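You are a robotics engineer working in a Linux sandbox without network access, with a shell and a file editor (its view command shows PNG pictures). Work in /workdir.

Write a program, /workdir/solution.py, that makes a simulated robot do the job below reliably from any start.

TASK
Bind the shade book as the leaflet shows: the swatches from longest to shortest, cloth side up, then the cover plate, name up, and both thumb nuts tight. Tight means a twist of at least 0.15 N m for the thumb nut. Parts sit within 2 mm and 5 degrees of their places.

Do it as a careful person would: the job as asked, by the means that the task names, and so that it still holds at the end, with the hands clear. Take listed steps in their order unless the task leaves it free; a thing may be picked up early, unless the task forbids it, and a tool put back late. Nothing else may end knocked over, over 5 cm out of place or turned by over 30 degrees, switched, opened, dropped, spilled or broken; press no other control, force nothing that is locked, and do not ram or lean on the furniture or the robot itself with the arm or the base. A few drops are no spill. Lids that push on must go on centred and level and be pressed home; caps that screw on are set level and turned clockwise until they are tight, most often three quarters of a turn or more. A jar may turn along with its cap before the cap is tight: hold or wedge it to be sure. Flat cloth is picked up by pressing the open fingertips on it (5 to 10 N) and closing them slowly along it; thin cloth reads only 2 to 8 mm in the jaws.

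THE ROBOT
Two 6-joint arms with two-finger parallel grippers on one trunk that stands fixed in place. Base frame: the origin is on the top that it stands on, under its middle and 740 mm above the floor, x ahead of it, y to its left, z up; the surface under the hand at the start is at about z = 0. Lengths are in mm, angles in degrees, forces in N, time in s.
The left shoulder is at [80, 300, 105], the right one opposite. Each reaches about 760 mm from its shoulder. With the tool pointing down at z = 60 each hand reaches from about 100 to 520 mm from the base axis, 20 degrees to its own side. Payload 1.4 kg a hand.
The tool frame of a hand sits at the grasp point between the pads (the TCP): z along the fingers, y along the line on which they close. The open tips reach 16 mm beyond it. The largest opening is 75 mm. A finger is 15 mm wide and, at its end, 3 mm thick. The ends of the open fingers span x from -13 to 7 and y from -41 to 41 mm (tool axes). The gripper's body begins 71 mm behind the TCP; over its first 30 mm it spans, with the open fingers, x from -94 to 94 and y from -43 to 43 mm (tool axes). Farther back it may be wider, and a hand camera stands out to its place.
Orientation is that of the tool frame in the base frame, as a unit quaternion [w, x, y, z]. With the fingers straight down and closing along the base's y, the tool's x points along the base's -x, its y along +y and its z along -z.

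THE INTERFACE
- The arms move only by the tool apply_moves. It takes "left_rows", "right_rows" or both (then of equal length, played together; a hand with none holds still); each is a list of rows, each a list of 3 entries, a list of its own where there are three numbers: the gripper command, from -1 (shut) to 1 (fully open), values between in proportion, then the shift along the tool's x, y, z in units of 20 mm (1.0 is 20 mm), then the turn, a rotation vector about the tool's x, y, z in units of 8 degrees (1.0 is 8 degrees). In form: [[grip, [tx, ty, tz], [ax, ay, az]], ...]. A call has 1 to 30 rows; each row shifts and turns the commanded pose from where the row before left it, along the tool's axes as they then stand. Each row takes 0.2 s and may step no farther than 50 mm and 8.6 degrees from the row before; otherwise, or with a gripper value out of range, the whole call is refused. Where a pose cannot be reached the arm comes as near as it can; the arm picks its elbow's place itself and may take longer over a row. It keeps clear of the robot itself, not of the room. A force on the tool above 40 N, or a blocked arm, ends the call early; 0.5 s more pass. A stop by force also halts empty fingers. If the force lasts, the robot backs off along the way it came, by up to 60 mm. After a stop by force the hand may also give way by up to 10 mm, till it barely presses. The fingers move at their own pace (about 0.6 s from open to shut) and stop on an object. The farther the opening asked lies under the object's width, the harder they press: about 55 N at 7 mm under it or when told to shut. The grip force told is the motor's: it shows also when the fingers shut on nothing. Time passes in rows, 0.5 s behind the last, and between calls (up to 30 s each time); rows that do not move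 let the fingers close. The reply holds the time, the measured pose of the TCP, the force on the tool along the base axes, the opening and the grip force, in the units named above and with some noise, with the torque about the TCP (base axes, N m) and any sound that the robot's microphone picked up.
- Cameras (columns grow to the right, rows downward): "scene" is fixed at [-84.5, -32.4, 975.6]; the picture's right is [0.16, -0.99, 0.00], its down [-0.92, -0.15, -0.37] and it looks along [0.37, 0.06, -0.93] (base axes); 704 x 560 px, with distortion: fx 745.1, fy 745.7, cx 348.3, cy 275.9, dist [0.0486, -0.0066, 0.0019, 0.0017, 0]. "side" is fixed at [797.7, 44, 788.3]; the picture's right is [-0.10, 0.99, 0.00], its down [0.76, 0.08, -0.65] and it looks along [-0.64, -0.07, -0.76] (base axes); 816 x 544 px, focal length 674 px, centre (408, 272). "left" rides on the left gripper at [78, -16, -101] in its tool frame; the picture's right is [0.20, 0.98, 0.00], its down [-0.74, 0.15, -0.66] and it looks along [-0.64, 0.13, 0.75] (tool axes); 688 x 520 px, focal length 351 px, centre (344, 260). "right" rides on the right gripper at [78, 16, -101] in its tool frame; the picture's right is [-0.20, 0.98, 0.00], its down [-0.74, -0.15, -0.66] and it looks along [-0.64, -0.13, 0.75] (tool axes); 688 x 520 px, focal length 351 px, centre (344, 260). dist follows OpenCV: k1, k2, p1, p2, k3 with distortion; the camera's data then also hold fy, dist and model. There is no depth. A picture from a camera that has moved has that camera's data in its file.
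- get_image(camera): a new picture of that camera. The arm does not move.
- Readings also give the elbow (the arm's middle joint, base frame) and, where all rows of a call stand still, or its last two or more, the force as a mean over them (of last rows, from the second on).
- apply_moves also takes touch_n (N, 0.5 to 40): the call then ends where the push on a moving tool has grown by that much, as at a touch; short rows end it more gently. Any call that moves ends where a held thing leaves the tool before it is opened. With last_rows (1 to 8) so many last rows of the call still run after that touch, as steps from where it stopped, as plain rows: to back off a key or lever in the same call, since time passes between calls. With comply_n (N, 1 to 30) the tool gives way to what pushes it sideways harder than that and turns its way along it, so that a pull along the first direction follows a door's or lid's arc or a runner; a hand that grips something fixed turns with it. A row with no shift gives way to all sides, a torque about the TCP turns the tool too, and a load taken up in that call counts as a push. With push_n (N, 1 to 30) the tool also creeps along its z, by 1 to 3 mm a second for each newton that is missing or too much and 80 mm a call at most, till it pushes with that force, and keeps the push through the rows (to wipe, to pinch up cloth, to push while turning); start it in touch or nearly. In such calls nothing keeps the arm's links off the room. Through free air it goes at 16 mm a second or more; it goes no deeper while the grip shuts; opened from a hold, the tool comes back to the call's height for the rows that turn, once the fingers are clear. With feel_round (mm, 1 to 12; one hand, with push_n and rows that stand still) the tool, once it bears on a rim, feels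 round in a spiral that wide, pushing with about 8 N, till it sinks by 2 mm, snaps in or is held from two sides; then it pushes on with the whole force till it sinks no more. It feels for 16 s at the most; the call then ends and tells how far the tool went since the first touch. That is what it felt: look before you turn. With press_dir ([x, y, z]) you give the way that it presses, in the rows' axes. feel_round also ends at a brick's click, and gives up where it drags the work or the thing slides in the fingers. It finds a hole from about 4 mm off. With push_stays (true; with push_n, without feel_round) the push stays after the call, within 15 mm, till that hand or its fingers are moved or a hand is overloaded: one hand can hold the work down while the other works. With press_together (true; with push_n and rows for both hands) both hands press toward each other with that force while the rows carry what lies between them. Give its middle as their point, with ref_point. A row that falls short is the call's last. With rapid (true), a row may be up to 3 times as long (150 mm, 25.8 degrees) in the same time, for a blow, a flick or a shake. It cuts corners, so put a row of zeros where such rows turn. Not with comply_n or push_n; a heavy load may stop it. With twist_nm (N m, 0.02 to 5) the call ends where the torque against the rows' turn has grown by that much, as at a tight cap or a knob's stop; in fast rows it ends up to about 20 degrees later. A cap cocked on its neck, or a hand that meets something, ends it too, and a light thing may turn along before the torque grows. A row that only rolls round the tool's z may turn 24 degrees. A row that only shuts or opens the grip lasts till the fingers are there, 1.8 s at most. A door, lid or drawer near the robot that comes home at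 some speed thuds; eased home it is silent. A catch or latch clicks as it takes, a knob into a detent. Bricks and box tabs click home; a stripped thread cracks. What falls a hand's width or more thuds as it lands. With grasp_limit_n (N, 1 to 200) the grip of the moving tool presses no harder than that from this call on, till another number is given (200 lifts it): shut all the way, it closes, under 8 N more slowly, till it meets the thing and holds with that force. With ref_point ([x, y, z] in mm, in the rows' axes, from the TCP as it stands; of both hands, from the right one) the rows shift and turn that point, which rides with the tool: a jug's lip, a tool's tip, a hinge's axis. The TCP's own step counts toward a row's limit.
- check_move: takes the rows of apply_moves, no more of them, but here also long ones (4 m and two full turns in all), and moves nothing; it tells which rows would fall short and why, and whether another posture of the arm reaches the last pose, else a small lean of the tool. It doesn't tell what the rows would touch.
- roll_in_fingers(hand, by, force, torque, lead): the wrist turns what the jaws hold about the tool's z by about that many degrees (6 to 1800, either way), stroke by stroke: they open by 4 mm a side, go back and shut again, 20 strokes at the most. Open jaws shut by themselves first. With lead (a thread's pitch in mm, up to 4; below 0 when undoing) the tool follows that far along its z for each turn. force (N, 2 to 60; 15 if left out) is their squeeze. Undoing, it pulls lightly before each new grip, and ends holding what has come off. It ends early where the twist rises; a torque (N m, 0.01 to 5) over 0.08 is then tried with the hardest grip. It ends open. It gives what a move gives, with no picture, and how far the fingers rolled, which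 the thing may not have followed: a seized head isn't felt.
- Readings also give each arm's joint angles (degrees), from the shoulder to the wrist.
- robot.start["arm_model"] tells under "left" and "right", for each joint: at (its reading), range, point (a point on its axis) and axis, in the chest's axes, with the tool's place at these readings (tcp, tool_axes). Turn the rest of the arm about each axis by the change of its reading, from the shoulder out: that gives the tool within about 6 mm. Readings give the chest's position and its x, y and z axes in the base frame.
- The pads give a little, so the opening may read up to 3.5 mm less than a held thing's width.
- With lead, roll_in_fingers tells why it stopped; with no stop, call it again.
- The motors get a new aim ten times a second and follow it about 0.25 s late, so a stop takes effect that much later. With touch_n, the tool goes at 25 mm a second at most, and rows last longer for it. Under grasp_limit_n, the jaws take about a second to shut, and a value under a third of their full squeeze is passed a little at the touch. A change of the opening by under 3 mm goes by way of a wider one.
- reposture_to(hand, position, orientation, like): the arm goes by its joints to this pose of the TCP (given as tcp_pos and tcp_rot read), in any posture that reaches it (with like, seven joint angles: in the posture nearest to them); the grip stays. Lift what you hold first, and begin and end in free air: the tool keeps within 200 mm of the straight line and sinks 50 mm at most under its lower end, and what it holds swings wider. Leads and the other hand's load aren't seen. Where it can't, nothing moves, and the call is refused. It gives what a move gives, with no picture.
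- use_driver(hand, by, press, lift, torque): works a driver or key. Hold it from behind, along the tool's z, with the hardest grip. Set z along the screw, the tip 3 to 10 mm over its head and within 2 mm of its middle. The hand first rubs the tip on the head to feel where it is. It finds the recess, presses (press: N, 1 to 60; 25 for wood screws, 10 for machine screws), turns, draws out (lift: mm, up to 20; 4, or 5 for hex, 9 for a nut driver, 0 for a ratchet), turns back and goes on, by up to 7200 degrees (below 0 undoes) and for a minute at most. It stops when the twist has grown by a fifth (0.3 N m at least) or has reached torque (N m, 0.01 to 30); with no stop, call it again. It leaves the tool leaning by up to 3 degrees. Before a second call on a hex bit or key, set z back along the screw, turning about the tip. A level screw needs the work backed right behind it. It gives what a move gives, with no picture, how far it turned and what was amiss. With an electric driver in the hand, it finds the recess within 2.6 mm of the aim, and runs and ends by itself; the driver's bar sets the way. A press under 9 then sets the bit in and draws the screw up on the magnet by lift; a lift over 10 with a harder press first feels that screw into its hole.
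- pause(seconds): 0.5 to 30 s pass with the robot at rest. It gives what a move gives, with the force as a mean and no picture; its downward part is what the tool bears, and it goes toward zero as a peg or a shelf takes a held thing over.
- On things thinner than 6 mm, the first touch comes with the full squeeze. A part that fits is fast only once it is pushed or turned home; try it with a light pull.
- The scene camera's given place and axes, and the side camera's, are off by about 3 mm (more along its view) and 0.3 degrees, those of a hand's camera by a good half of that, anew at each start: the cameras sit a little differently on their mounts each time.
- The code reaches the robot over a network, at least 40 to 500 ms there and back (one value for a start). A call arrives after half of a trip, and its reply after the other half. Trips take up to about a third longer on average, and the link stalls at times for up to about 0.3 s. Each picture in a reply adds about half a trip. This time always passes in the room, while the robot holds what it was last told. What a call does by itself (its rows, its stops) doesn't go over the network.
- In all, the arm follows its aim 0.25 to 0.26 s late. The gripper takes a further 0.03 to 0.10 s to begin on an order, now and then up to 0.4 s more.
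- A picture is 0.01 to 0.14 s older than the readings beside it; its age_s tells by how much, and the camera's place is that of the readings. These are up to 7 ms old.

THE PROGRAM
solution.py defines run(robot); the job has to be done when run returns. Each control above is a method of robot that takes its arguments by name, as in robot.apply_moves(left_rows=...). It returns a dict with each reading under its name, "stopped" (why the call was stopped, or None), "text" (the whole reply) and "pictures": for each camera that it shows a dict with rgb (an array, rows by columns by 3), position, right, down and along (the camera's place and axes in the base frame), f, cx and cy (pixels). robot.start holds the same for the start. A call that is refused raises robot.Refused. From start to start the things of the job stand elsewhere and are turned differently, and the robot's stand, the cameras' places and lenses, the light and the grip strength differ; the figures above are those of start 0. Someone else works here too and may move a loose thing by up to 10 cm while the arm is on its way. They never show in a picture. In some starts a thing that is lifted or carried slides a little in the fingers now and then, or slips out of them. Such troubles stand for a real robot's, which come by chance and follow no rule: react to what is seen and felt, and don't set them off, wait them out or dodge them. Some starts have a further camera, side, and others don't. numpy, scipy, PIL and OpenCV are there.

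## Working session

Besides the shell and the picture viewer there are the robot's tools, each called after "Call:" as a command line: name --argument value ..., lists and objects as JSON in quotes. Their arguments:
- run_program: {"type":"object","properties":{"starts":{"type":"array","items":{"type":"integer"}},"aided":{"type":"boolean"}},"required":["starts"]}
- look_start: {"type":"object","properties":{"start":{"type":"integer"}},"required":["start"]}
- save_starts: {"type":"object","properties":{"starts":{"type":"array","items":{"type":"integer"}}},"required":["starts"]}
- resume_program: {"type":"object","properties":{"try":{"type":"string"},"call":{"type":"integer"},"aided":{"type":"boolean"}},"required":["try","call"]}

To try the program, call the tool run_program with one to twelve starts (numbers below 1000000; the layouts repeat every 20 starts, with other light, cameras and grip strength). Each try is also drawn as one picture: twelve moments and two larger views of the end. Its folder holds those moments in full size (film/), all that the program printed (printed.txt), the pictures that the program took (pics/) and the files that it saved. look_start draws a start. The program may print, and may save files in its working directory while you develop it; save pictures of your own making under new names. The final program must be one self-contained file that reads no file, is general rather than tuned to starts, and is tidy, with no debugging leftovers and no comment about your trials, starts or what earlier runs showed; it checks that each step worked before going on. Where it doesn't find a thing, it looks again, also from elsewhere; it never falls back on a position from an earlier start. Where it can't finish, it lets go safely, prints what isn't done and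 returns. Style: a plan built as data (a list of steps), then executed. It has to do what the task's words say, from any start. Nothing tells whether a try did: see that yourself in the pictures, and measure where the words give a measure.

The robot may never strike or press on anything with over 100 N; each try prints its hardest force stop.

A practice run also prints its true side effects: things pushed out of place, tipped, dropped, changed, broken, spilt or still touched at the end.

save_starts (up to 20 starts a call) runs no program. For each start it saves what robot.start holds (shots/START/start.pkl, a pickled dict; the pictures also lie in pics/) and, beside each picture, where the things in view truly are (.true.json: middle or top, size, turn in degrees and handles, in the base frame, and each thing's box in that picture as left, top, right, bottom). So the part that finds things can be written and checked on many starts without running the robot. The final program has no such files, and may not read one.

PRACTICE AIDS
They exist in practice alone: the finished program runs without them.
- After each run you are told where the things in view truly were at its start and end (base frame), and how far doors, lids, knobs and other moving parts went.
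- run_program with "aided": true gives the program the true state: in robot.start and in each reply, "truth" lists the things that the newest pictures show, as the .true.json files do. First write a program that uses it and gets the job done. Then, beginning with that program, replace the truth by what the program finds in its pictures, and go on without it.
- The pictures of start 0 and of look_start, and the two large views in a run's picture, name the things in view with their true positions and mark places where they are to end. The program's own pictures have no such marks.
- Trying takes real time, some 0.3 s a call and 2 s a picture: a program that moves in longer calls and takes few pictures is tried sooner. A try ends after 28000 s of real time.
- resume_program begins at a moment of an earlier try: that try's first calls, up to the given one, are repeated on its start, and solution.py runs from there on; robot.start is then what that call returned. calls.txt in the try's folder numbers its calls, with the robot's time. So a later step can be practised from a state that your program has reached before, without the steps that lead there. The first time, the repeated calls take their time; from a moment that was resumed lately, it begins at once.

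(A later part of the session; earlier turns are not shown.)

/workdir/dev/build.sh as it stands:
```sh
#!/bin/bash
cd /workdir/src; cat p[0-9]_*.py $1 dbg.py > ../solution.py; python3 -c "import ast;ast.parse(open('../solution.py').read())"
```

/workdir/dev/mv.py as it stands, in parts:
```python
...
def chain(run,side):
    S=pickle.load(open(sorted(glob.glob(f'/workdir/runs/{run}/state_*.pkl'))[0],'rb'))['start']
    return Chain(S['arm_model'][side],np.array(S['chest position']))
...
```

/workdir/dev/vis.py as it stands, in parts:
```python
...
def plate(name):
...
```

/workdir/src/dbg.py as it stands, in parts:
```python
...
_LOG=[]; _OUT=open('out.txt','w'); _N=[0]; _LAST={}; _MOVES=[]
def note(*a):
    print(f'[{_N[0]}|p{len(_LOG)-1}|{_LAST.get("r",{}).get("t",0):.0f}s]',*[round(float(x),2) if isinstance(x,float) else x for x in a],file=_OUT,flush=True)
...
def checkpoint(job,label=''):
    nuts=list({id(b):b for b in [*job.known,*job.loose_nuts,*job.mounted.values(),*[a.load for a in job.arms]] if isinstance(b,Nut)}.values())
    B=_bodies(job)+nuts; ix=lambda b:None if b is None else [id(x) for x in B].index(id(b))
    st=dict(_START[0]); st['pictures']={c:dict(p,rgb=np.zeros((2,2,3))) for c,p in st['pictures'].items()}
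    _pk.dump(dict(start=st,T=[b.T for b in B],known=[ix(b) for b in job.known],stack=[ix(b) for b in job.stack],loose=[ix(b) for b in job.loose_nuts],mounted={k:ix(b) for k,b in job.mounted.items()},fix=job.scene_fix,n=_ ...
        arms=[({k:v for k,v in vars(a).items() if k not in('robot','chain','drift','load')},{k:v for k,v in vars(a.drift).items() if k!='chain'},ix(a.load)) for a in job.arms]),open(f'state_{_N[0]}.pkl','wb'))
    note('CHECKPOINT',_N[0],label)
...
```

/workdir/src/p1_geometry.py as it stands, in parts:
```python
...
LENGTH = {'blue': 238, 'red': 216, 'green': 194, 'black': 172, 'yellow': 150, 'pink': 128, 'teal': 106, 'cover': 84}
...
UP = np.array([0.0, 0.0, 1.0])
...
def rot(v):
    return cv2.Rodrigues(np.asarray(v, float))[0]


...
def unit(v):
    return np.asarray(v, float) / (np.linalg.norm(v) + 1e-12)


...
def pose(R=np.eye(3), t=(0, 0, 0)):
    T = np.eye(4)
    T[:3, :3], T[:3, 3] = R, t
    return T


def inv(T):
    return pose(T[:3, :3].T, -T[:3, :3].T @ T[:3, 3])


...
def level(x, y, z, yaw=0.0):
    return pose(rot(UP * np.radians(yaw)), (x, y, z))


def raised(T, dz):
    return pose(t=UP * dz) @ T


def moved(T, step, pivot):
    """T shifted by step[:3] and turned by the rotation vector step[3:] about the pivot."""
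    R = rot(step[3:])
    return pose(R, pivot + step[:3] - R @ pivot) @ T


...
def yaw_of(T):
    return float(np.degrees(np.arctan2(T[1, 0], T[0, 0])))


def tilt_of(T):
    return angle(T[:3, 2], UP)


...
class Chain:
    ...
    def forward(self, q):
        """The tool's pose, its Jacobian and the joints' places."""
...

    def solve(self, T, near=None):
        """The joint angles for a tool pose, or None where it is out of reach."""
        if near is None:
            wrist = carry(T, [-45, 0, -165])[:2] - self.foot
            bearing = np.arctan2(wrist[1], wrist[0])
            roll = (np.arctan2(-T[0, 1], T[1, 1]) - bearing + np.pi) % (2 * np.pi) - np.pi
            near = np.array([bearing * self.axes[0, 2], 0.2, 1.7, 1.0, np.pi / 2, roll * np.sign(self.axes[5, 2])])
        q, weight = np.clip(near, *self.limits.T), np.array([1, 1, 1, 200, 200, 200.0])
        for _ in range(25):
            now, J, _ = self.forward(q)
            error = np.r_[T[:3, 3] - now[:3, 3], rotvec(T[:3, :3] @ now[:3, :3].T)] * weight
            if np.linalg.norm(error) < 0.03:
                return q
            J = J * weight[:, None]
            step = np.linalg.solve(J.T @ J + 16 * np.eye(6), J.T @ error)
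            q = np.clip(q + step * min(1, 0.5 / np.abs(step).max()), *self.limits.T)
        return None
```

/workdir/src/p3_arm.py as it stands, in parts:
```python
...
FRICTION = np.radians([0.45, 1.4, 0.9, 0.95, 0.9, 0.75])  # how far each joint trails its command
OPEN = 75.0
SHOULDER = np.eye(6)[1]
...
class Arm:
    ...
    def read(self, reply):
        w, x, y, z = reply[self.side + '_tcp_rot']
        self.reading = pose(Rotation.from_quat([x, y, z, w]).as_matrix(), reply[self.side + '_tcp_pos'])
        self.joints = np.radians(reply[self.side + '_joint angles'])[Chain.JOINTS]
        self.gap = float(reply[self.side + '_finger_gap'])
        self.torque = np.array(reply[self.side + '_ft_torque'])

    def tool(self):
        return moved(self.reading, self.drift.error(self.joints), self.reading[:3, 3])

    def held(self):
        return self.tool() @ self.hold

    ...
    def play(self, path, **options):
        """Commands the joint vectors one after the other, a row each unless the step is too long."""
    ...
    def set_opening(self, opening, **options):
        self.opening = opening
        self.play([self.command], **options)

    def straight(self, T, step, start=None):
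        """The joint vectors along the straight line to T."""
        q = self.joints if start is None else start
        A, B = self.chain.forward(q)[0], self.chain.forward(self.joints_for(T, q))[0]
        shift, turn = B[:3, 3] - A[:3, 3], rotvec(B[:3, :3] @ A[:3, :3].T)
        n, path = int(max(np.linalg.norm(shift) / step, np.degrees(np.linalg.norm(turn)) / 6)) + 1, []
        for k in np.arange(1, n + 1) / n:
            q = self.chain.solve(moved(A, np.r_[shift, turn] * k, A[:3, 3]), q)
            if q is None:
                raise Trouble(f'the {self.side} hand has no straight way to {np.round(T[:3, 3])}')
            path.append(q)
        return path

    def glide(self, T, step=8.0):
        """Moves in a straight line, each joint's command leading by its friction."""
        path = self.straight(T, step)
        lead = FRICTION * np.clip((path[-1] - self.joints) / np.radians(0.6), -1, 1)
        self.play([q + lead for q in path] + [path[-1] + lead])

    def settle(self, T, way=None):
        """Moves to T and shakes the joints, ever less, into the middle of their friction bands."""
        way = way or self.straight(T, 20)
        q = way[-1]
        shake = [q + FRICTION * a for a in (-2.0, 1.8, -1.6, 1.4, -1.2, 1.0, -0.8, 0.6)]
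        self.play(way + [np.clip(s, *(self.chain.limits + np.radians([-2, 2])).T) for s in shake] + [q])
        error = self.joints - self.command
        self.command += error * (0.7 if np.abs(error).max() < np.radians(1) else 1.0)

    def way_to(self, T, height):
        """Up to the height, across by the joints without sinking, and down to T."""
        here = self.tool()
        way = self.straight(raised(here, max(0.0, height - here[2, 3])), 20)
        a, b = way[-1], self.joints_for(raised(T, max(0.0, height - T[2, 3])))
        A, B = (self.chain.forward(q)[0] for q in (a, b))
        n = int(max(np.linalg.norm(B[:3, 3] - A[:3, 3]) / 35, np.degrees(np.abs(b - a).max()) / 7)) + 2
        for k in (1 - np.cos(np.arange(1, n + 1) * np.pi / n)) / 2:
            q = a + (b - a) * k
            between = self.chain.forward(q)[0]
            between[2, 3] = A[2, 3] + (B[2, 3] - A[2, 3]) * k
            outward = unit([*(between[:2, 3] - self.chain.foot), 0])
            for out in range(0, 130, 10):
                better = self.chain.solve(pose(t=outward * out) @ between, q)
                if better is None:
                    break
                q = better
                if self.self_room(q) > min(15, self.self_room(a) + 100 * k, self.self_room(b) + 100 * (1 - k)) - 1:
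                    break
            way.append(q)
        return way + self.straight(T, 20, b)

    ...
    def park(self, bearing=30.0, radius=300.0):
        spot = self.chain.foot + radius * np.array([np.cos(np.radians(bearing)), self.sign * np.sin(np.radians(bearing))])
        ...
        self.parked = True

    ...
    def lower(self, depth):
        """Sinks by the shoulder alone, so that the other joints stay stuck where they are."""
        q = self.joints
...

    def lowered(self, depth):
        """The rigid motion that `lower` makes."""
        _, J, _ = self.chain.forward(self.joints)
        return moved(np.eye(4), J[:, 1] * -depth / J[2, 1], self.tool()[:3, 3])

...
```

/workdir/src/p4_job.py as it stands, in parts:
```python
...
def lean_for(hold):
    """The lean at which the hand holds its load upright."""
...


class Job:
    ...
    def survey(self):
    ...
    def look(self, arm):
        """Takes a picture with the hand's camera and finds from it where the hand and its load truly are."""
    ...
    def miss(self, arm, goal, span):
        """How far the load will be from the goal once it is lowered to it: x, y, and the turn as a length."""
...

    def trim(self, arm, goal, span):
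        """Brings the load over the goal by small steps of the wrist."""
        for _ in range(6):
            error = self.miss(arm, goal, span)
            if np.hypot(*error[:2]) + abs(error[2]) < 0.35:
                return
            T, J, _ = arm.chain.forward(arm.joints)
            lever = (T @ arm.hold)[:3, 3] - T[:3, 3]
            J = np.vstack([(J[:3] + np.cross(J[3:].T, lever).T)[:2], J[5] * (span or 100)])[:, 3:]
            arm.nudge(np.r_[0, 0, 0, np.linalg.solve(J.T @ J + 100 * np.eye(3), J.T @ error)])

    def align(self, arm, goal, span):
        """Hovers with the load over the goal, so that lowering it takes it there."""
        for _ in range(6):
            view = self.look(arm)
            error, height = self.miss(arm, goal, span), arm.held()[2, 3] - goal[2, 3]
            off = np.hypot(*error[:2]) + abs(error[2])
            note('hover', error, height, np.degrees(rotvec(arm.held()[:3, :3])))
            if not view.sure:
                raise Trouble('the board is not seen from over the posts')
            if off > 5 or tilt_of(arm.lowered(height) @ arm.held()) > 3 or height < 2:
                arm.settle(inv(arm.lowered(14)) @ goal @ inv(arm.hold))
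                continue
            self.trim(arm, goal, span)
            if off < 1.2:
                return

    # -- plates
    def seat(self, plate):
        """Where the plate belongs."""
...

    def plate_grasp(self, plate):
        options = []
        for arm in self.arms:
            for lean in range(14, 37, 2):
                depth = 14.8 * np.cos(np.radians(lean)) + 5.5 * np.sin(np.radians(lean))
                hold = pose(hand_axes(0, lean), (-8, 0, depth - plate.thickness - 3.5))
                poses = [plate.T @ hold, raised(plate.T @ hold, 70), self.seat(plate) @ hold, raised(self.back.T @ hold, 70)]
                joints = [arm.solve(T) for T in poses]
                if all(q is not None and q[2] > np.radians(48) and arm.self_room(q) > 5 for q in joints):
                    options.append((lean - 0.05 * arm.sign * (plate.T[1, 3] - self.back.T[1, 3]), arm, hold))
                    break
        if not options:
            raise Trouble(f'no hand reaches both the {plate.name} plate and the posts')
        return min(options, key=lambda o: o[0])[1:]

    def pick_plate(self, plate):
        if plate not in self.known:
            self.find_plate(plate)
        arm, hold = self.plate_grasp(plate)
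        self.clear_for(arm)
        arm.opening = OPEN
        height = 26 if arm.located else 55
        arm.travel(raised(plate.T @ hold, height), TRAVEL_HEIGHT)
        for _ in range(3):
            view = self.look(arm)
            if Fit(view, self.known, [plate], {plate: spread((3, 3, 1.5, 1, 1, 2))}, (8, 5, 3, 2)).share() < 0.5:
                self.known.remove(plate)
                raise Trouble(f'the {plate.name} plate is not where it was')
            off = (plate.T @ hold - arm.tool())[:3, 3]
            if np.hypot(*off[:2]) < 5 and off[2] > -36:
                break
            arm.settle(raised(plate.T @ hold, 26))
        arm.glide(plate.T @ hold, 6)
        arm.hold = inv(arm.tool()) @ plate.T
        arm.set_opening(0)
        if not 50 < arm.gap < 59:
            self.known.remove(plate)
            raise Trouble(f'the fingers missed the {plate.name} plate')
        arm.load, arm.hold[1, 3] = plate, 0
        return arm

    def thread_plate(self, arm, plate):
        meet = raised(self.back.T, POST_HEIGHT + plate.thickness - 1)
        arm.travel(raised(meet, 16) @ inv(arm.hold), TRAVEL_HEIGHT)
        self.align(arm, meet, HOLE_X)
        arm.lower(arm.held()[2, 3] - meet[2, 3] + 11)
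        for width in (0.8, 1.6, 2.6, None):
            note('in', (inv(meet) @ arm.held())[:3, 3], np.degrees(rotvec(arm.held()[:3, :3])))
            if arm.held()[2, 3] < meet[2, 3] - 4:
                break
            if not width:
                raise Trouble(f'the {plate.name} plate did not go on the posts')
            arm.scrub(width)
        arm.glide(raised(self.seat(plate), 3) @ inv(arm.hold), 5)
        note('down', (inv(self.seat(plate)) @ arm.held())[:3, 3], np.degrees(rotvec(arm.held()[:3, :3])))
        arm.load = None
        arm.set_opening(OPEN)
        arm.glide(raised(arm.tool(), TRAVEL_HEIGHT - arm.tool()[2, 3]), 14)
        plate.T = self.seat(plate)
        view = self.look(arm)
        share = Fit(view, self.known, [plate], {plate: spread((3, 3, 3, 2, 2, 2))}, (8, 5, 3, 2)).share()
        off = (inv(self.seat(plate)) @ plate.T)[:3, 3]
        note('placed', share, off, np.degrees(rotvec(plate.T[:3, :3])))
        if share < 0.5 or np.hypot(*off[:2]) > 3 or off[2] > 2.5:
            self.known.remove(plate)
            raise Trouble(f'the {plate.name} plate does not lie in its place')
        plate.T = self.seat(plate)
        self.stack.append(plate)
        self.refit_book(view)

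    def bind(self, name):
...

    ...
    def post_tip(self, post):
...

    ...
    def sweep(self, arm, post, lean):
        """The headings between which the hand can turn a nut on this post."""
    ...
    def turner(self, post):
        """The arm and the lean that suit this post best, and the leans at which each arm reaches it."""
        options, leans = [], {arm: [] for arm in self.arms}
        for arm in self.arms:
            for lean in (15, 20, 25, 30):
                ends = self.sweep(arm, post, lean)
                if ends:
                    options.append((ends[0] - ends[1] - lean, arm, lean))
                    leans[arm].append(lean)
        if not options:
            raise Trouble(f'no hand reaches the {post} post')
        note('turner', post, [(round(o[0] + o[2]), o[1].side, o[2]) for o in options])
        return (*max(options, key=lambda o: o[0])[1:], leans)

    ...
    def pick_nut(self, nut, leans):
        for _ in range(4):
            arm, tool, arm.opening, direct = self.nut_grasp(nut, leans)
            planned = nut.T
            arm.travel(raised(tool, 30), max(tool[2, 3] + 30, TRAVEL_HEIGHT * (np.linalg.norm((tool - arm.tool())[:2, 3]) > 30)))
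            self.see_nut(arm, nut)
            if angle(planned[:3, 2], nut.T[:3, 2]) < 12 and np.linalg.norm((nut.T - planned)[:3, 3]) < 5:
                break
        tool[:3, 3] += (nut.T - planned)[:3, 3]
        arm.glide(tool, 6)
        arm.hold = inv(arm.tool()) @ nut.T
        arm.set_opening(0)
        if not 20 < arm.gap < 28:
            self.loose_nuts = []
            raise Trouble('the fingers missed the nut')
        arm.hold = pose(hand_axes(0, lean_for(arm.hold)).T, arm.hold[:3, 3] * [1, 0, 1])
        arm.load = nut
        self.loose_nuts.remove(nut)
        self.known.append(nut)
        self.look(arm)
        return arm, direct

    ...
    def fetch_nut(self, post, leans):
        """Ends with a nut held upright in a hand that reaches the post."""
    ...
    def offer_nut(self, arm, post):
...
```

```bash
cd /workdir/src; python3 - <<'EOF'
import re
def sub(f,a,b,n=1):
    s=open(f).read(); assert s.count(a)>=1,(f,a); open(f,'w').write(s.replace(a,b) if n==0 else s.replace(a,b,n))
sub('p1_geometry.py','''    def solve(self, T, near=None):
        """The joint angles for a tool pose, or None where it is out of reach."""''','''    def solve(self, T, near=None, leaning=False):
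        """The joint angles for a tool pose, or None where it is out of reach; if need be and allowed, the tool leans."""''')
sub('p1_geometry.py','''            q = np.clip(q + step * min(1, 0.5 / np.abs(step).max()), *self.limits.T)
        return None''','''            q = np.clip(q + step * min(1, 0.5 / np.abs(step).max()), *self.limits.T)
        if leaning:
            about = unit(np.cross([*(T[:2, 3] - self.foot), 0], UP))
            for lean in np.radians(np.arange(1.5, 16, 1.5)):
                q = self.solve(pose(rot(about * lean) @ T[:3, :3], T[:3, 3]), near)
                if q is not None:
                    return q
        return None''')
sub('p3_arm.py','''    def solve(self, T, near=None):
        q = self.chain.solve(raised(T, -3), near) if near is None else near
        for _ in range(2):
            if q is not None:
                q = self.chain.solve(moved(T, -self.drift.error(q), T[:3, 3]), q)
        return q

    def joints_for(self, T, near=None):
        q = self.solve(T, near)
''','''    def solve(self, T, near=None, leaning=False):
        q = self.chain.solve(raised(T, -3), near, True) if near is None else near
        for _ in range(2):
            if q is not None:
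                q = self.chain.solve(moved(T, -self.drift.error(q), T[:3, 3]), q, leaning)
        return q

    def joints_for(self, T, near=None):
        q = self.solve(T, near, True)
''')
sub('p3_arm.py','''            q = self.chain.solve(moved(A, np.r_[shift, turn] * k, A[:3, 3]), q)
''','''            q = self.chain.solve(moved(A, np.r_[shift, turn] * k, A[:3, 3]), q, True)
''')
sub('p3_arm.py','''better = self.chain.solve(pose(t=outward * out) @ between, q)''','''better = self.chain.solve(pose(t=outward * out) @ between, q, True)''')
sub('p3_arm.py','''        self.command += error * (0.7 if np.abs(error).max() < np.radians(1) else 1.0)
''','''        lost = np.abs(error / FRICTION).max() > 2
        self.command += error if lost else 0.4 * np.clip(error, -0.5 * FRICTION, 0.5 * FRICTION)
''')
sub('p3_arm.py','''    def lowered(self, depth):''','''    def sink_to(self, z):
        """Presses on with the shoulder until the tool is down at this height."""
        for attempt in range(3):
            left = self.tool()[2, 3] - z
            if left < 1:
                return
            if attempt == 0:
                self.lower(left)
            else:
                self.play([self.command - SHOULDER * min(left, 5) / self.chain.forward(self.joints)[1][2, 1]])

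    def lowered(self, depth):''')
sub('p4_job.py','''        arm.glide(plate.T @ hold, 6)
''','''        arm.glide(plate.T @ hold, 6)
        arm.sink_to((plate.T @ hold)[2, 3])
''')
sub('p4_job.py','''        arm.glide(raised(self.seat(plate), 3) @ inv(arm.hold), 5)
''','''        arm.glide(raised(self.seat(plate), 3) @ inv(arm.hold), 5)
        arm.sink_to((raised(self.seat(plate), 3) @ inv(arm.hold))[2, 3])
''')
sub('p4_job.py','''        arm.glide(tool, 6)
''','''        arm.glide(tool, 6)
        arm.sink_to(tool[2, 3])
''')
sub('p4_job.py','''lean - 0.05 * arm.sign''','''lean - 0.02 * arm.sign''')
sub('p4_job.py','''                if ends:
''','''                if ends and ends[0] - ends[1] >= 60:
''')
sub('p4_job.py','''            if np.hypot(*error[:2]) + abs(error[2]) < 0.35:
                return
''','''            if np.hypot(*error[:2]) + abs(error[2]) < 0.4 + 0.06 * attempt:
                return True
''')
sub('p4_job.py','''        for _ in range(6):
            error = self.miss(arm, goal, span)''','''        for attempt in range(7):
            error = self.miss(arm, goal, span)''')
sub('p4_job.py','''            self.trim(arm, goal, span)
            if off < 1.2:
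                return
''','''            if self.trim(arm, goal, span) and off < 1.2:
                return
''')
EOF
cd ../dev; cat > e8.py <<'EOF'


def tnut():
    t = _LOG[-1].get('truth') or []
    t = t['things'] if isinstance(t, dict) else t
    return [(x['centre'], x['yaw'], x['tilt'], x['foot_top_z']) for x in t if 'nut' in x['name']]


def stroke(job, arm, post, z, a0, a1, **options):
    tip = job.post_tip(post)
    q, path = arm.joints, []
    for a in np.linspace(a0, a1, int(abs(a1 - a0) / 7.5) + 2):
        q = arm.joints_for(level(*tip[:2], z, a) @ inv(arm.hold), q)
        path.append(q)
    path = np.array(path)
    lead = FRICTION * np.clip(np.gradient(path, axis=0) / np.radians(0.15), -1, 1)
    arm.play(list(path + lead), **options)


def recover(job):
    for arm in job.arms:
        if not arm.parked:
            if arm.load:
                if arm.load in job.known: job.known.remove(arm.load)
                arm.load = None
            arm.set_opening(OPEN)
            arm.park()


def run(robot):
    job = Job(robot)
    job.survey()
    for name in LENGTH:
        for attempt in range(3):
            try:
                job.bind(name)
                break
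            except Trouble as e:
                note('TROUBLE', name, e)
                if any(a.load for a in job.arms):
                    return
                recover(job)
        else:
            return
        checkpoint(job, name)
    post = 'far'
    arm, lean, leans = job.turner(post)
    arm = job.fetch_nut(post, leans)
    checkpoint(job, 'nut held')
    meet = job.offer_nut(arm, post)
    checkpoint(job, 'nut offered')
    job.look(arm)
    note(tnut(), job.post_tip(post))
    ends = job.sweep(arm, post, lean_for(arm.hold))
    mid = yaw_of(meet)
    a0, a1 = min(ends[0], mid + 60), max(ends[1], mid - 60)
    note('ends', ends, mid)
    def rep(tag):
        r = _LAST['r']
        note(tag, arm.gap, (inv(meet) @ arm.held())[:3, 3], tilt_of(arm.held()), yaw_of(arm.held()) - mid, 'F', r[arm.side + '_ft_force'], r[arm.side + '_ft_torque'], 'lag', np.degrees(arm.command - arm.joints))
    z = arm.held()[2, 3]
    stroke(job, arm, post, z - 2, mid, a1)
    rep('first')
    job.look(arm)
    note(tnut())
    nut, arm.load = arm.load, None
    for k in range(3):
        z = arm.held()[2, 3]
        arm.set_opening(40)
        job.look(arm)
        note(tnut())
        stroke(job, arm, post, z - 1, a1, a0)
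        rep('back')
        job.look(arm)
        note(tnut())
        arm.set_opening(0)
        rep('shut')
        stroke(job, arm, post, z - 2, a0, a1)
        rep('turn')
        job.look(arm)
        note(tnut())
    checkpoint(job, 'three strokes')
EOF
./build.sh ../dev/e8.py
```

```text
(no output)
```

Call:
run_program --starts '[24,21,22,23]' --aided true

```text
start 24: the program ran to its end; ended at 440 s after 229 calls; force stops 0; side effects: shade nut0 is still touched; picture: runs/011_start24/film.png
truly, at the start (base frame, mm): blue swatch middle [337.0, -210.0, 22.0], turned -90.0 degrees; red swatch middle [348.0, 260.0, 22.0], turned -90.0 degrees; green swatch middle [359.0, 80.0, 22.0], turned -90.0 degrees; black swatch middle [405.0, 170.0, 22.0], turned -90.0 degrees; yellow swatch middle [416.0, -120.0, 22.0], turned -90.0 degrees; pink swatch middle [256.0, -120.0, 22.0], turned -90.0 degrees; teal swatch middle [247.0, 170.0, 22.0], turned -90.0 degrees; cover plate middle [424.0, -300.0, 22.0], turned -90.0 degrees; thumb nut middle [182.0, -365.0, 7.0], turned -58.0 degrees; thumb nut middle [279.0, -370.0, 7.0], turned -141.0 degrees; shade book back middle [335.0, -20.0, 34.0], turned -90.0 degrees; shade book board middle [340.0, -20.0, 10.0], turned -90.0 degrees; shade book leaflet middle [623.0, -19.0, 133.0], turned -90.0 degrees
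truly, at the end (base frame, mm): blue swatch middle [336.0, -20.0, 24.0], turned -90.0 degrees; red swatch middle [347.0, -20.0, 27.0], turned -90.0 degrees; green swatch middle [358.0, -20.0, 30.0], turned -91.0 degrees; black swatch middle [369.0, -20.0, 33.0], turned -90.0 degrees; yellow swatch middle [380.0, -20.0, 36.0], turned -90.0 degrees; pink swatch middle [391.0, -21.0, 39.0], turned -90.0 degrees; teal swatch middle [402.0, -20.0, 42.0], turned -90.0 degrees; cover plate middle [413.0, -21.0, 46.0], turned -89.0 degrees; thumb nut middle [439.0, -21.0, 59.0], turned -2.0 degrees; thumb nut middle [279.0, -370.0, 7.0], turned -141.0 degrees; shade book back middle [334.0, -20.0, 34.0], turned -90.0 degrees; shade book board middle [340.0, -20.0, 10.0], turned -90.0 degrees; shade book leaflet middle [623.0, -19.0, 133.0], turned -90.0 degrees

start 21: the program ran to its end; ended at 403 s after 215 calls; force stops 0; side effects: shade nut1 is still touched; picture: runs/011_start21/film.png
truly, at the start (base frame, mm): blue swatch middle [287.0, -210.0, 22.0], turned -90.0 degrees; red swatch middle [298.0, 260.0, 22.0], turned -90.0 degrees; green swatch middle [309.0, 80.0, 22.0], turned -90.0 degrees; black swatch middle [355.0, 170.0, 22.0], turned -90.0 degrees; yellow swatch middle [366.0, -120.0, 22.0], turned -90.0 degrees; pink swatch middle [206.0, -120.0, 22.0], turned -90.0 degrees; teal swatch middle [197.0, 170.0, 22.0], turned -90.0 degrees; cover plate middle [374.0, -300.0, 22.0], turned -90.0 degrees; thumb nut middle [270.0, -364.0, 7.0], turned 61.0 degrees; thumb nut middle [184.0, -398.0, 7.0], turned 85.0 degrees; shade book leaflet middle [568.0, -44.0, 133.0], turned -91.0 degrees; shade book back middle [285.0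, -20.0, 34.0], turned -90.0 degrees; shade book board middle [290.0, -20.0, 10.0], turned -90.0 degrees
truly, at the end (base frame, mm): blue swatch middle [287.0, -20.0, 24.0], turned -90.0 degrees; red swatch middle [298.0, -20.0, 27.0], turned -91.0 degrees; green swatch middle [309.0, -20.0, 30.0], turned -91.0 degrees; black swatch middle [320.0, -20.0, 33.0], turned -90.0 degrees; yellow swatch middle [331.0, -20.0, 36.0], turned -90.0 degrees; pink swatch middle [342.0, -21.0, 39.0], turned -90.0 degrees; teal swatch middle [353.0, -21.0, 42.0], turned -90.0 degrees; cover plate middle [364.0, -21.0, 46.0], turned -90.0 degrees; thumb nut middle [270.0, -364.0, 7.0], turned 61.0 degrees; thumb nut middle [390.0, -21.0, 59.0], turned 141.0 degrees; shade book back middle [285.0, -20.0, 34.0], turned -90.0 degrees; shade book board middle [290.0, -20.0, 10.0], turned -90.0 degrees; shade book leaflet middle [568.0, -44.0, 133.0], turned -91.0 degrees

start 22: the program ran to its end; ended at 211 s after 111 calls; force stops 0; side effects: none; picture: runs/011_start22/film.png
truly, at the start (base frame, mm): blue swatch middle [337.0, -110.0, 22.0], turned -90.0 degrees; red swatch middle [348.0, 360.0, 22.0], turned -90.0 degrees; green swatch middle [359.0, 180.0, 22.0], turned -90.0 degrees; black swatch middle [405.0, 270.0, 22.0], turned -90.0 degrees; yellow swatch middle [416.0, -20.0, 22.0], turned -90.0 degrees; pink swatch middle [256.0, -20.0, 22.0], turned -90.0 degrees; teal swatch middle [247.0, 270.0, 22.0], turned -90.0 degrees; cover plate middle [424.0, -200.0, 22.0], turned -90.0 degrees; thumb nut middle [401.0, -294.0, 7.0], turned 12.0 degrees; thumb nut middle [254.0, -276.0, 7.0], turned -8.0 degrees; shade book back middle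 [335.0, 80.0, 34.0], turned -90.0 degrees; shade book board middle [340.0, 80.0, 10.0], turned -90.0 degrees; shade book leaflet middle [623.0, 84.0, 133.0], turned -90.0 degrees
truly, at the end (base frame, mm): blue swatch middle [338.0, 81.0, 25.0], turned -90.0 degrees; red swatch middle [348.0, 80.0, 28.0], turned -90.0 degrees; green swatch middle [359.0, 81.0, 30.0], turned -90.0 degrees; black swatch middle [370.0, 81.0, 33.0], turned -90.0 degrees; yellow swatch middle [382.0, 81.0, 36.0], turned -90.0 degrees; pink swatch middle [367.0, 32.0, 27.0], turned -90.0 degrees; teal swatch middle [247.0, 270.0, 22.0], turned -90.0 degrees; cover plate middle [424.0, -200.0, 22.0], turned -90.0 degrees; thumb nut middle [401.0, -294.0, 7.0], turned 12.0 degrees; thumb nut middle [254.0, -276.0, 7.0], turned -8.0 degrees; shade book back middle [336.0, 80.0, 34.0], turned -90.0 degrees; shade book board middle [340.0, 80.0, 10.0], turned -90.0 degrees; shade book leaflet middle [623.0, 84.0, 133.0], turned -90.0 degrees

start 23: the program ran to its end; ended at 500 s after 234 calls; force stops 0; side effects: shade nut0 is still touched; picture: runs/011_start23/film.png
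truly, at the start (base frame, mm): blue swatch middle [337.0, -210.0, 22.0], turned -90.0 degrees; red swatch middle [348.0, 260.0, 22.0], turned -90.0 degrees; green swatch middle [359.0, 80.0, 22.0], turned -90.0 degrees; black swatch middle [405.0, 170.0, 22.0], turned -90.0 degrees; yellow swatch middle [416.0, -120.0, 22.0], turned -90.0 degrees; pink swatch middle [256.0, -120.0, 22.0], turned -90.0 degrees; teal swatch middle [247.0, 170.0, 22.0], turned -90.0 degrees; cover plate middle [424.0, -300.0, 22.0], turned -90.0 degrees; thumb nut middle [197.0, -362.0, 9.0], turned -28.0 degrees; thumb nut middle [334.0, -397.0, 7.0], turned -140.0 degrees; shade book back middle [335.0, -20.0, 34.0], turned -90.0 degrees; shade book board middle [340.0, -20.0, 10.0], turned -90.0 degrees; shade book leaflet middle [619.0, -48.0, 133.0], turned -90.0 degrees
truly, at the end (base frame, mm): blue swatch middle [337.0, -20.0, 24.0], turned -90.0 degrees; red swatch middle [348.0, -21.0, 27.0], turned -90.0 degrees; green swatch middle [359.0, -20.0, 30.0], turned -91.0 degrees; black swatch middle [370.0, -21.0, 33.0], turned -90.0 degrees; yellow swatch middle [381.0, -21.0, 36.0], turned -90.0 degrees; pink swatch middle [392.0, -21.0, 39.0], turned -90.0 degrees; teal swatch middle [403.0, -21.0, 42.0], turned -90.0 degrees; cover plate middle [414.0, -21.0, 46.0], turned -90.0 degrees; thumb nut middle [439.0, -21.0, 59.0], turned 51.0 degrees; thumb nut middle [334.0, -397.0, 7.0], turned -140.0 degrees; shade book back middle [334.0, -20.0, 34.0], turned -90.0 degrees; shade book board middle [340.0, -20.0, 10.0], turned -90.0 degrees; shade book leaflet middle [619.0, -48.0, 133.0], turned -90.0 degrees
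```

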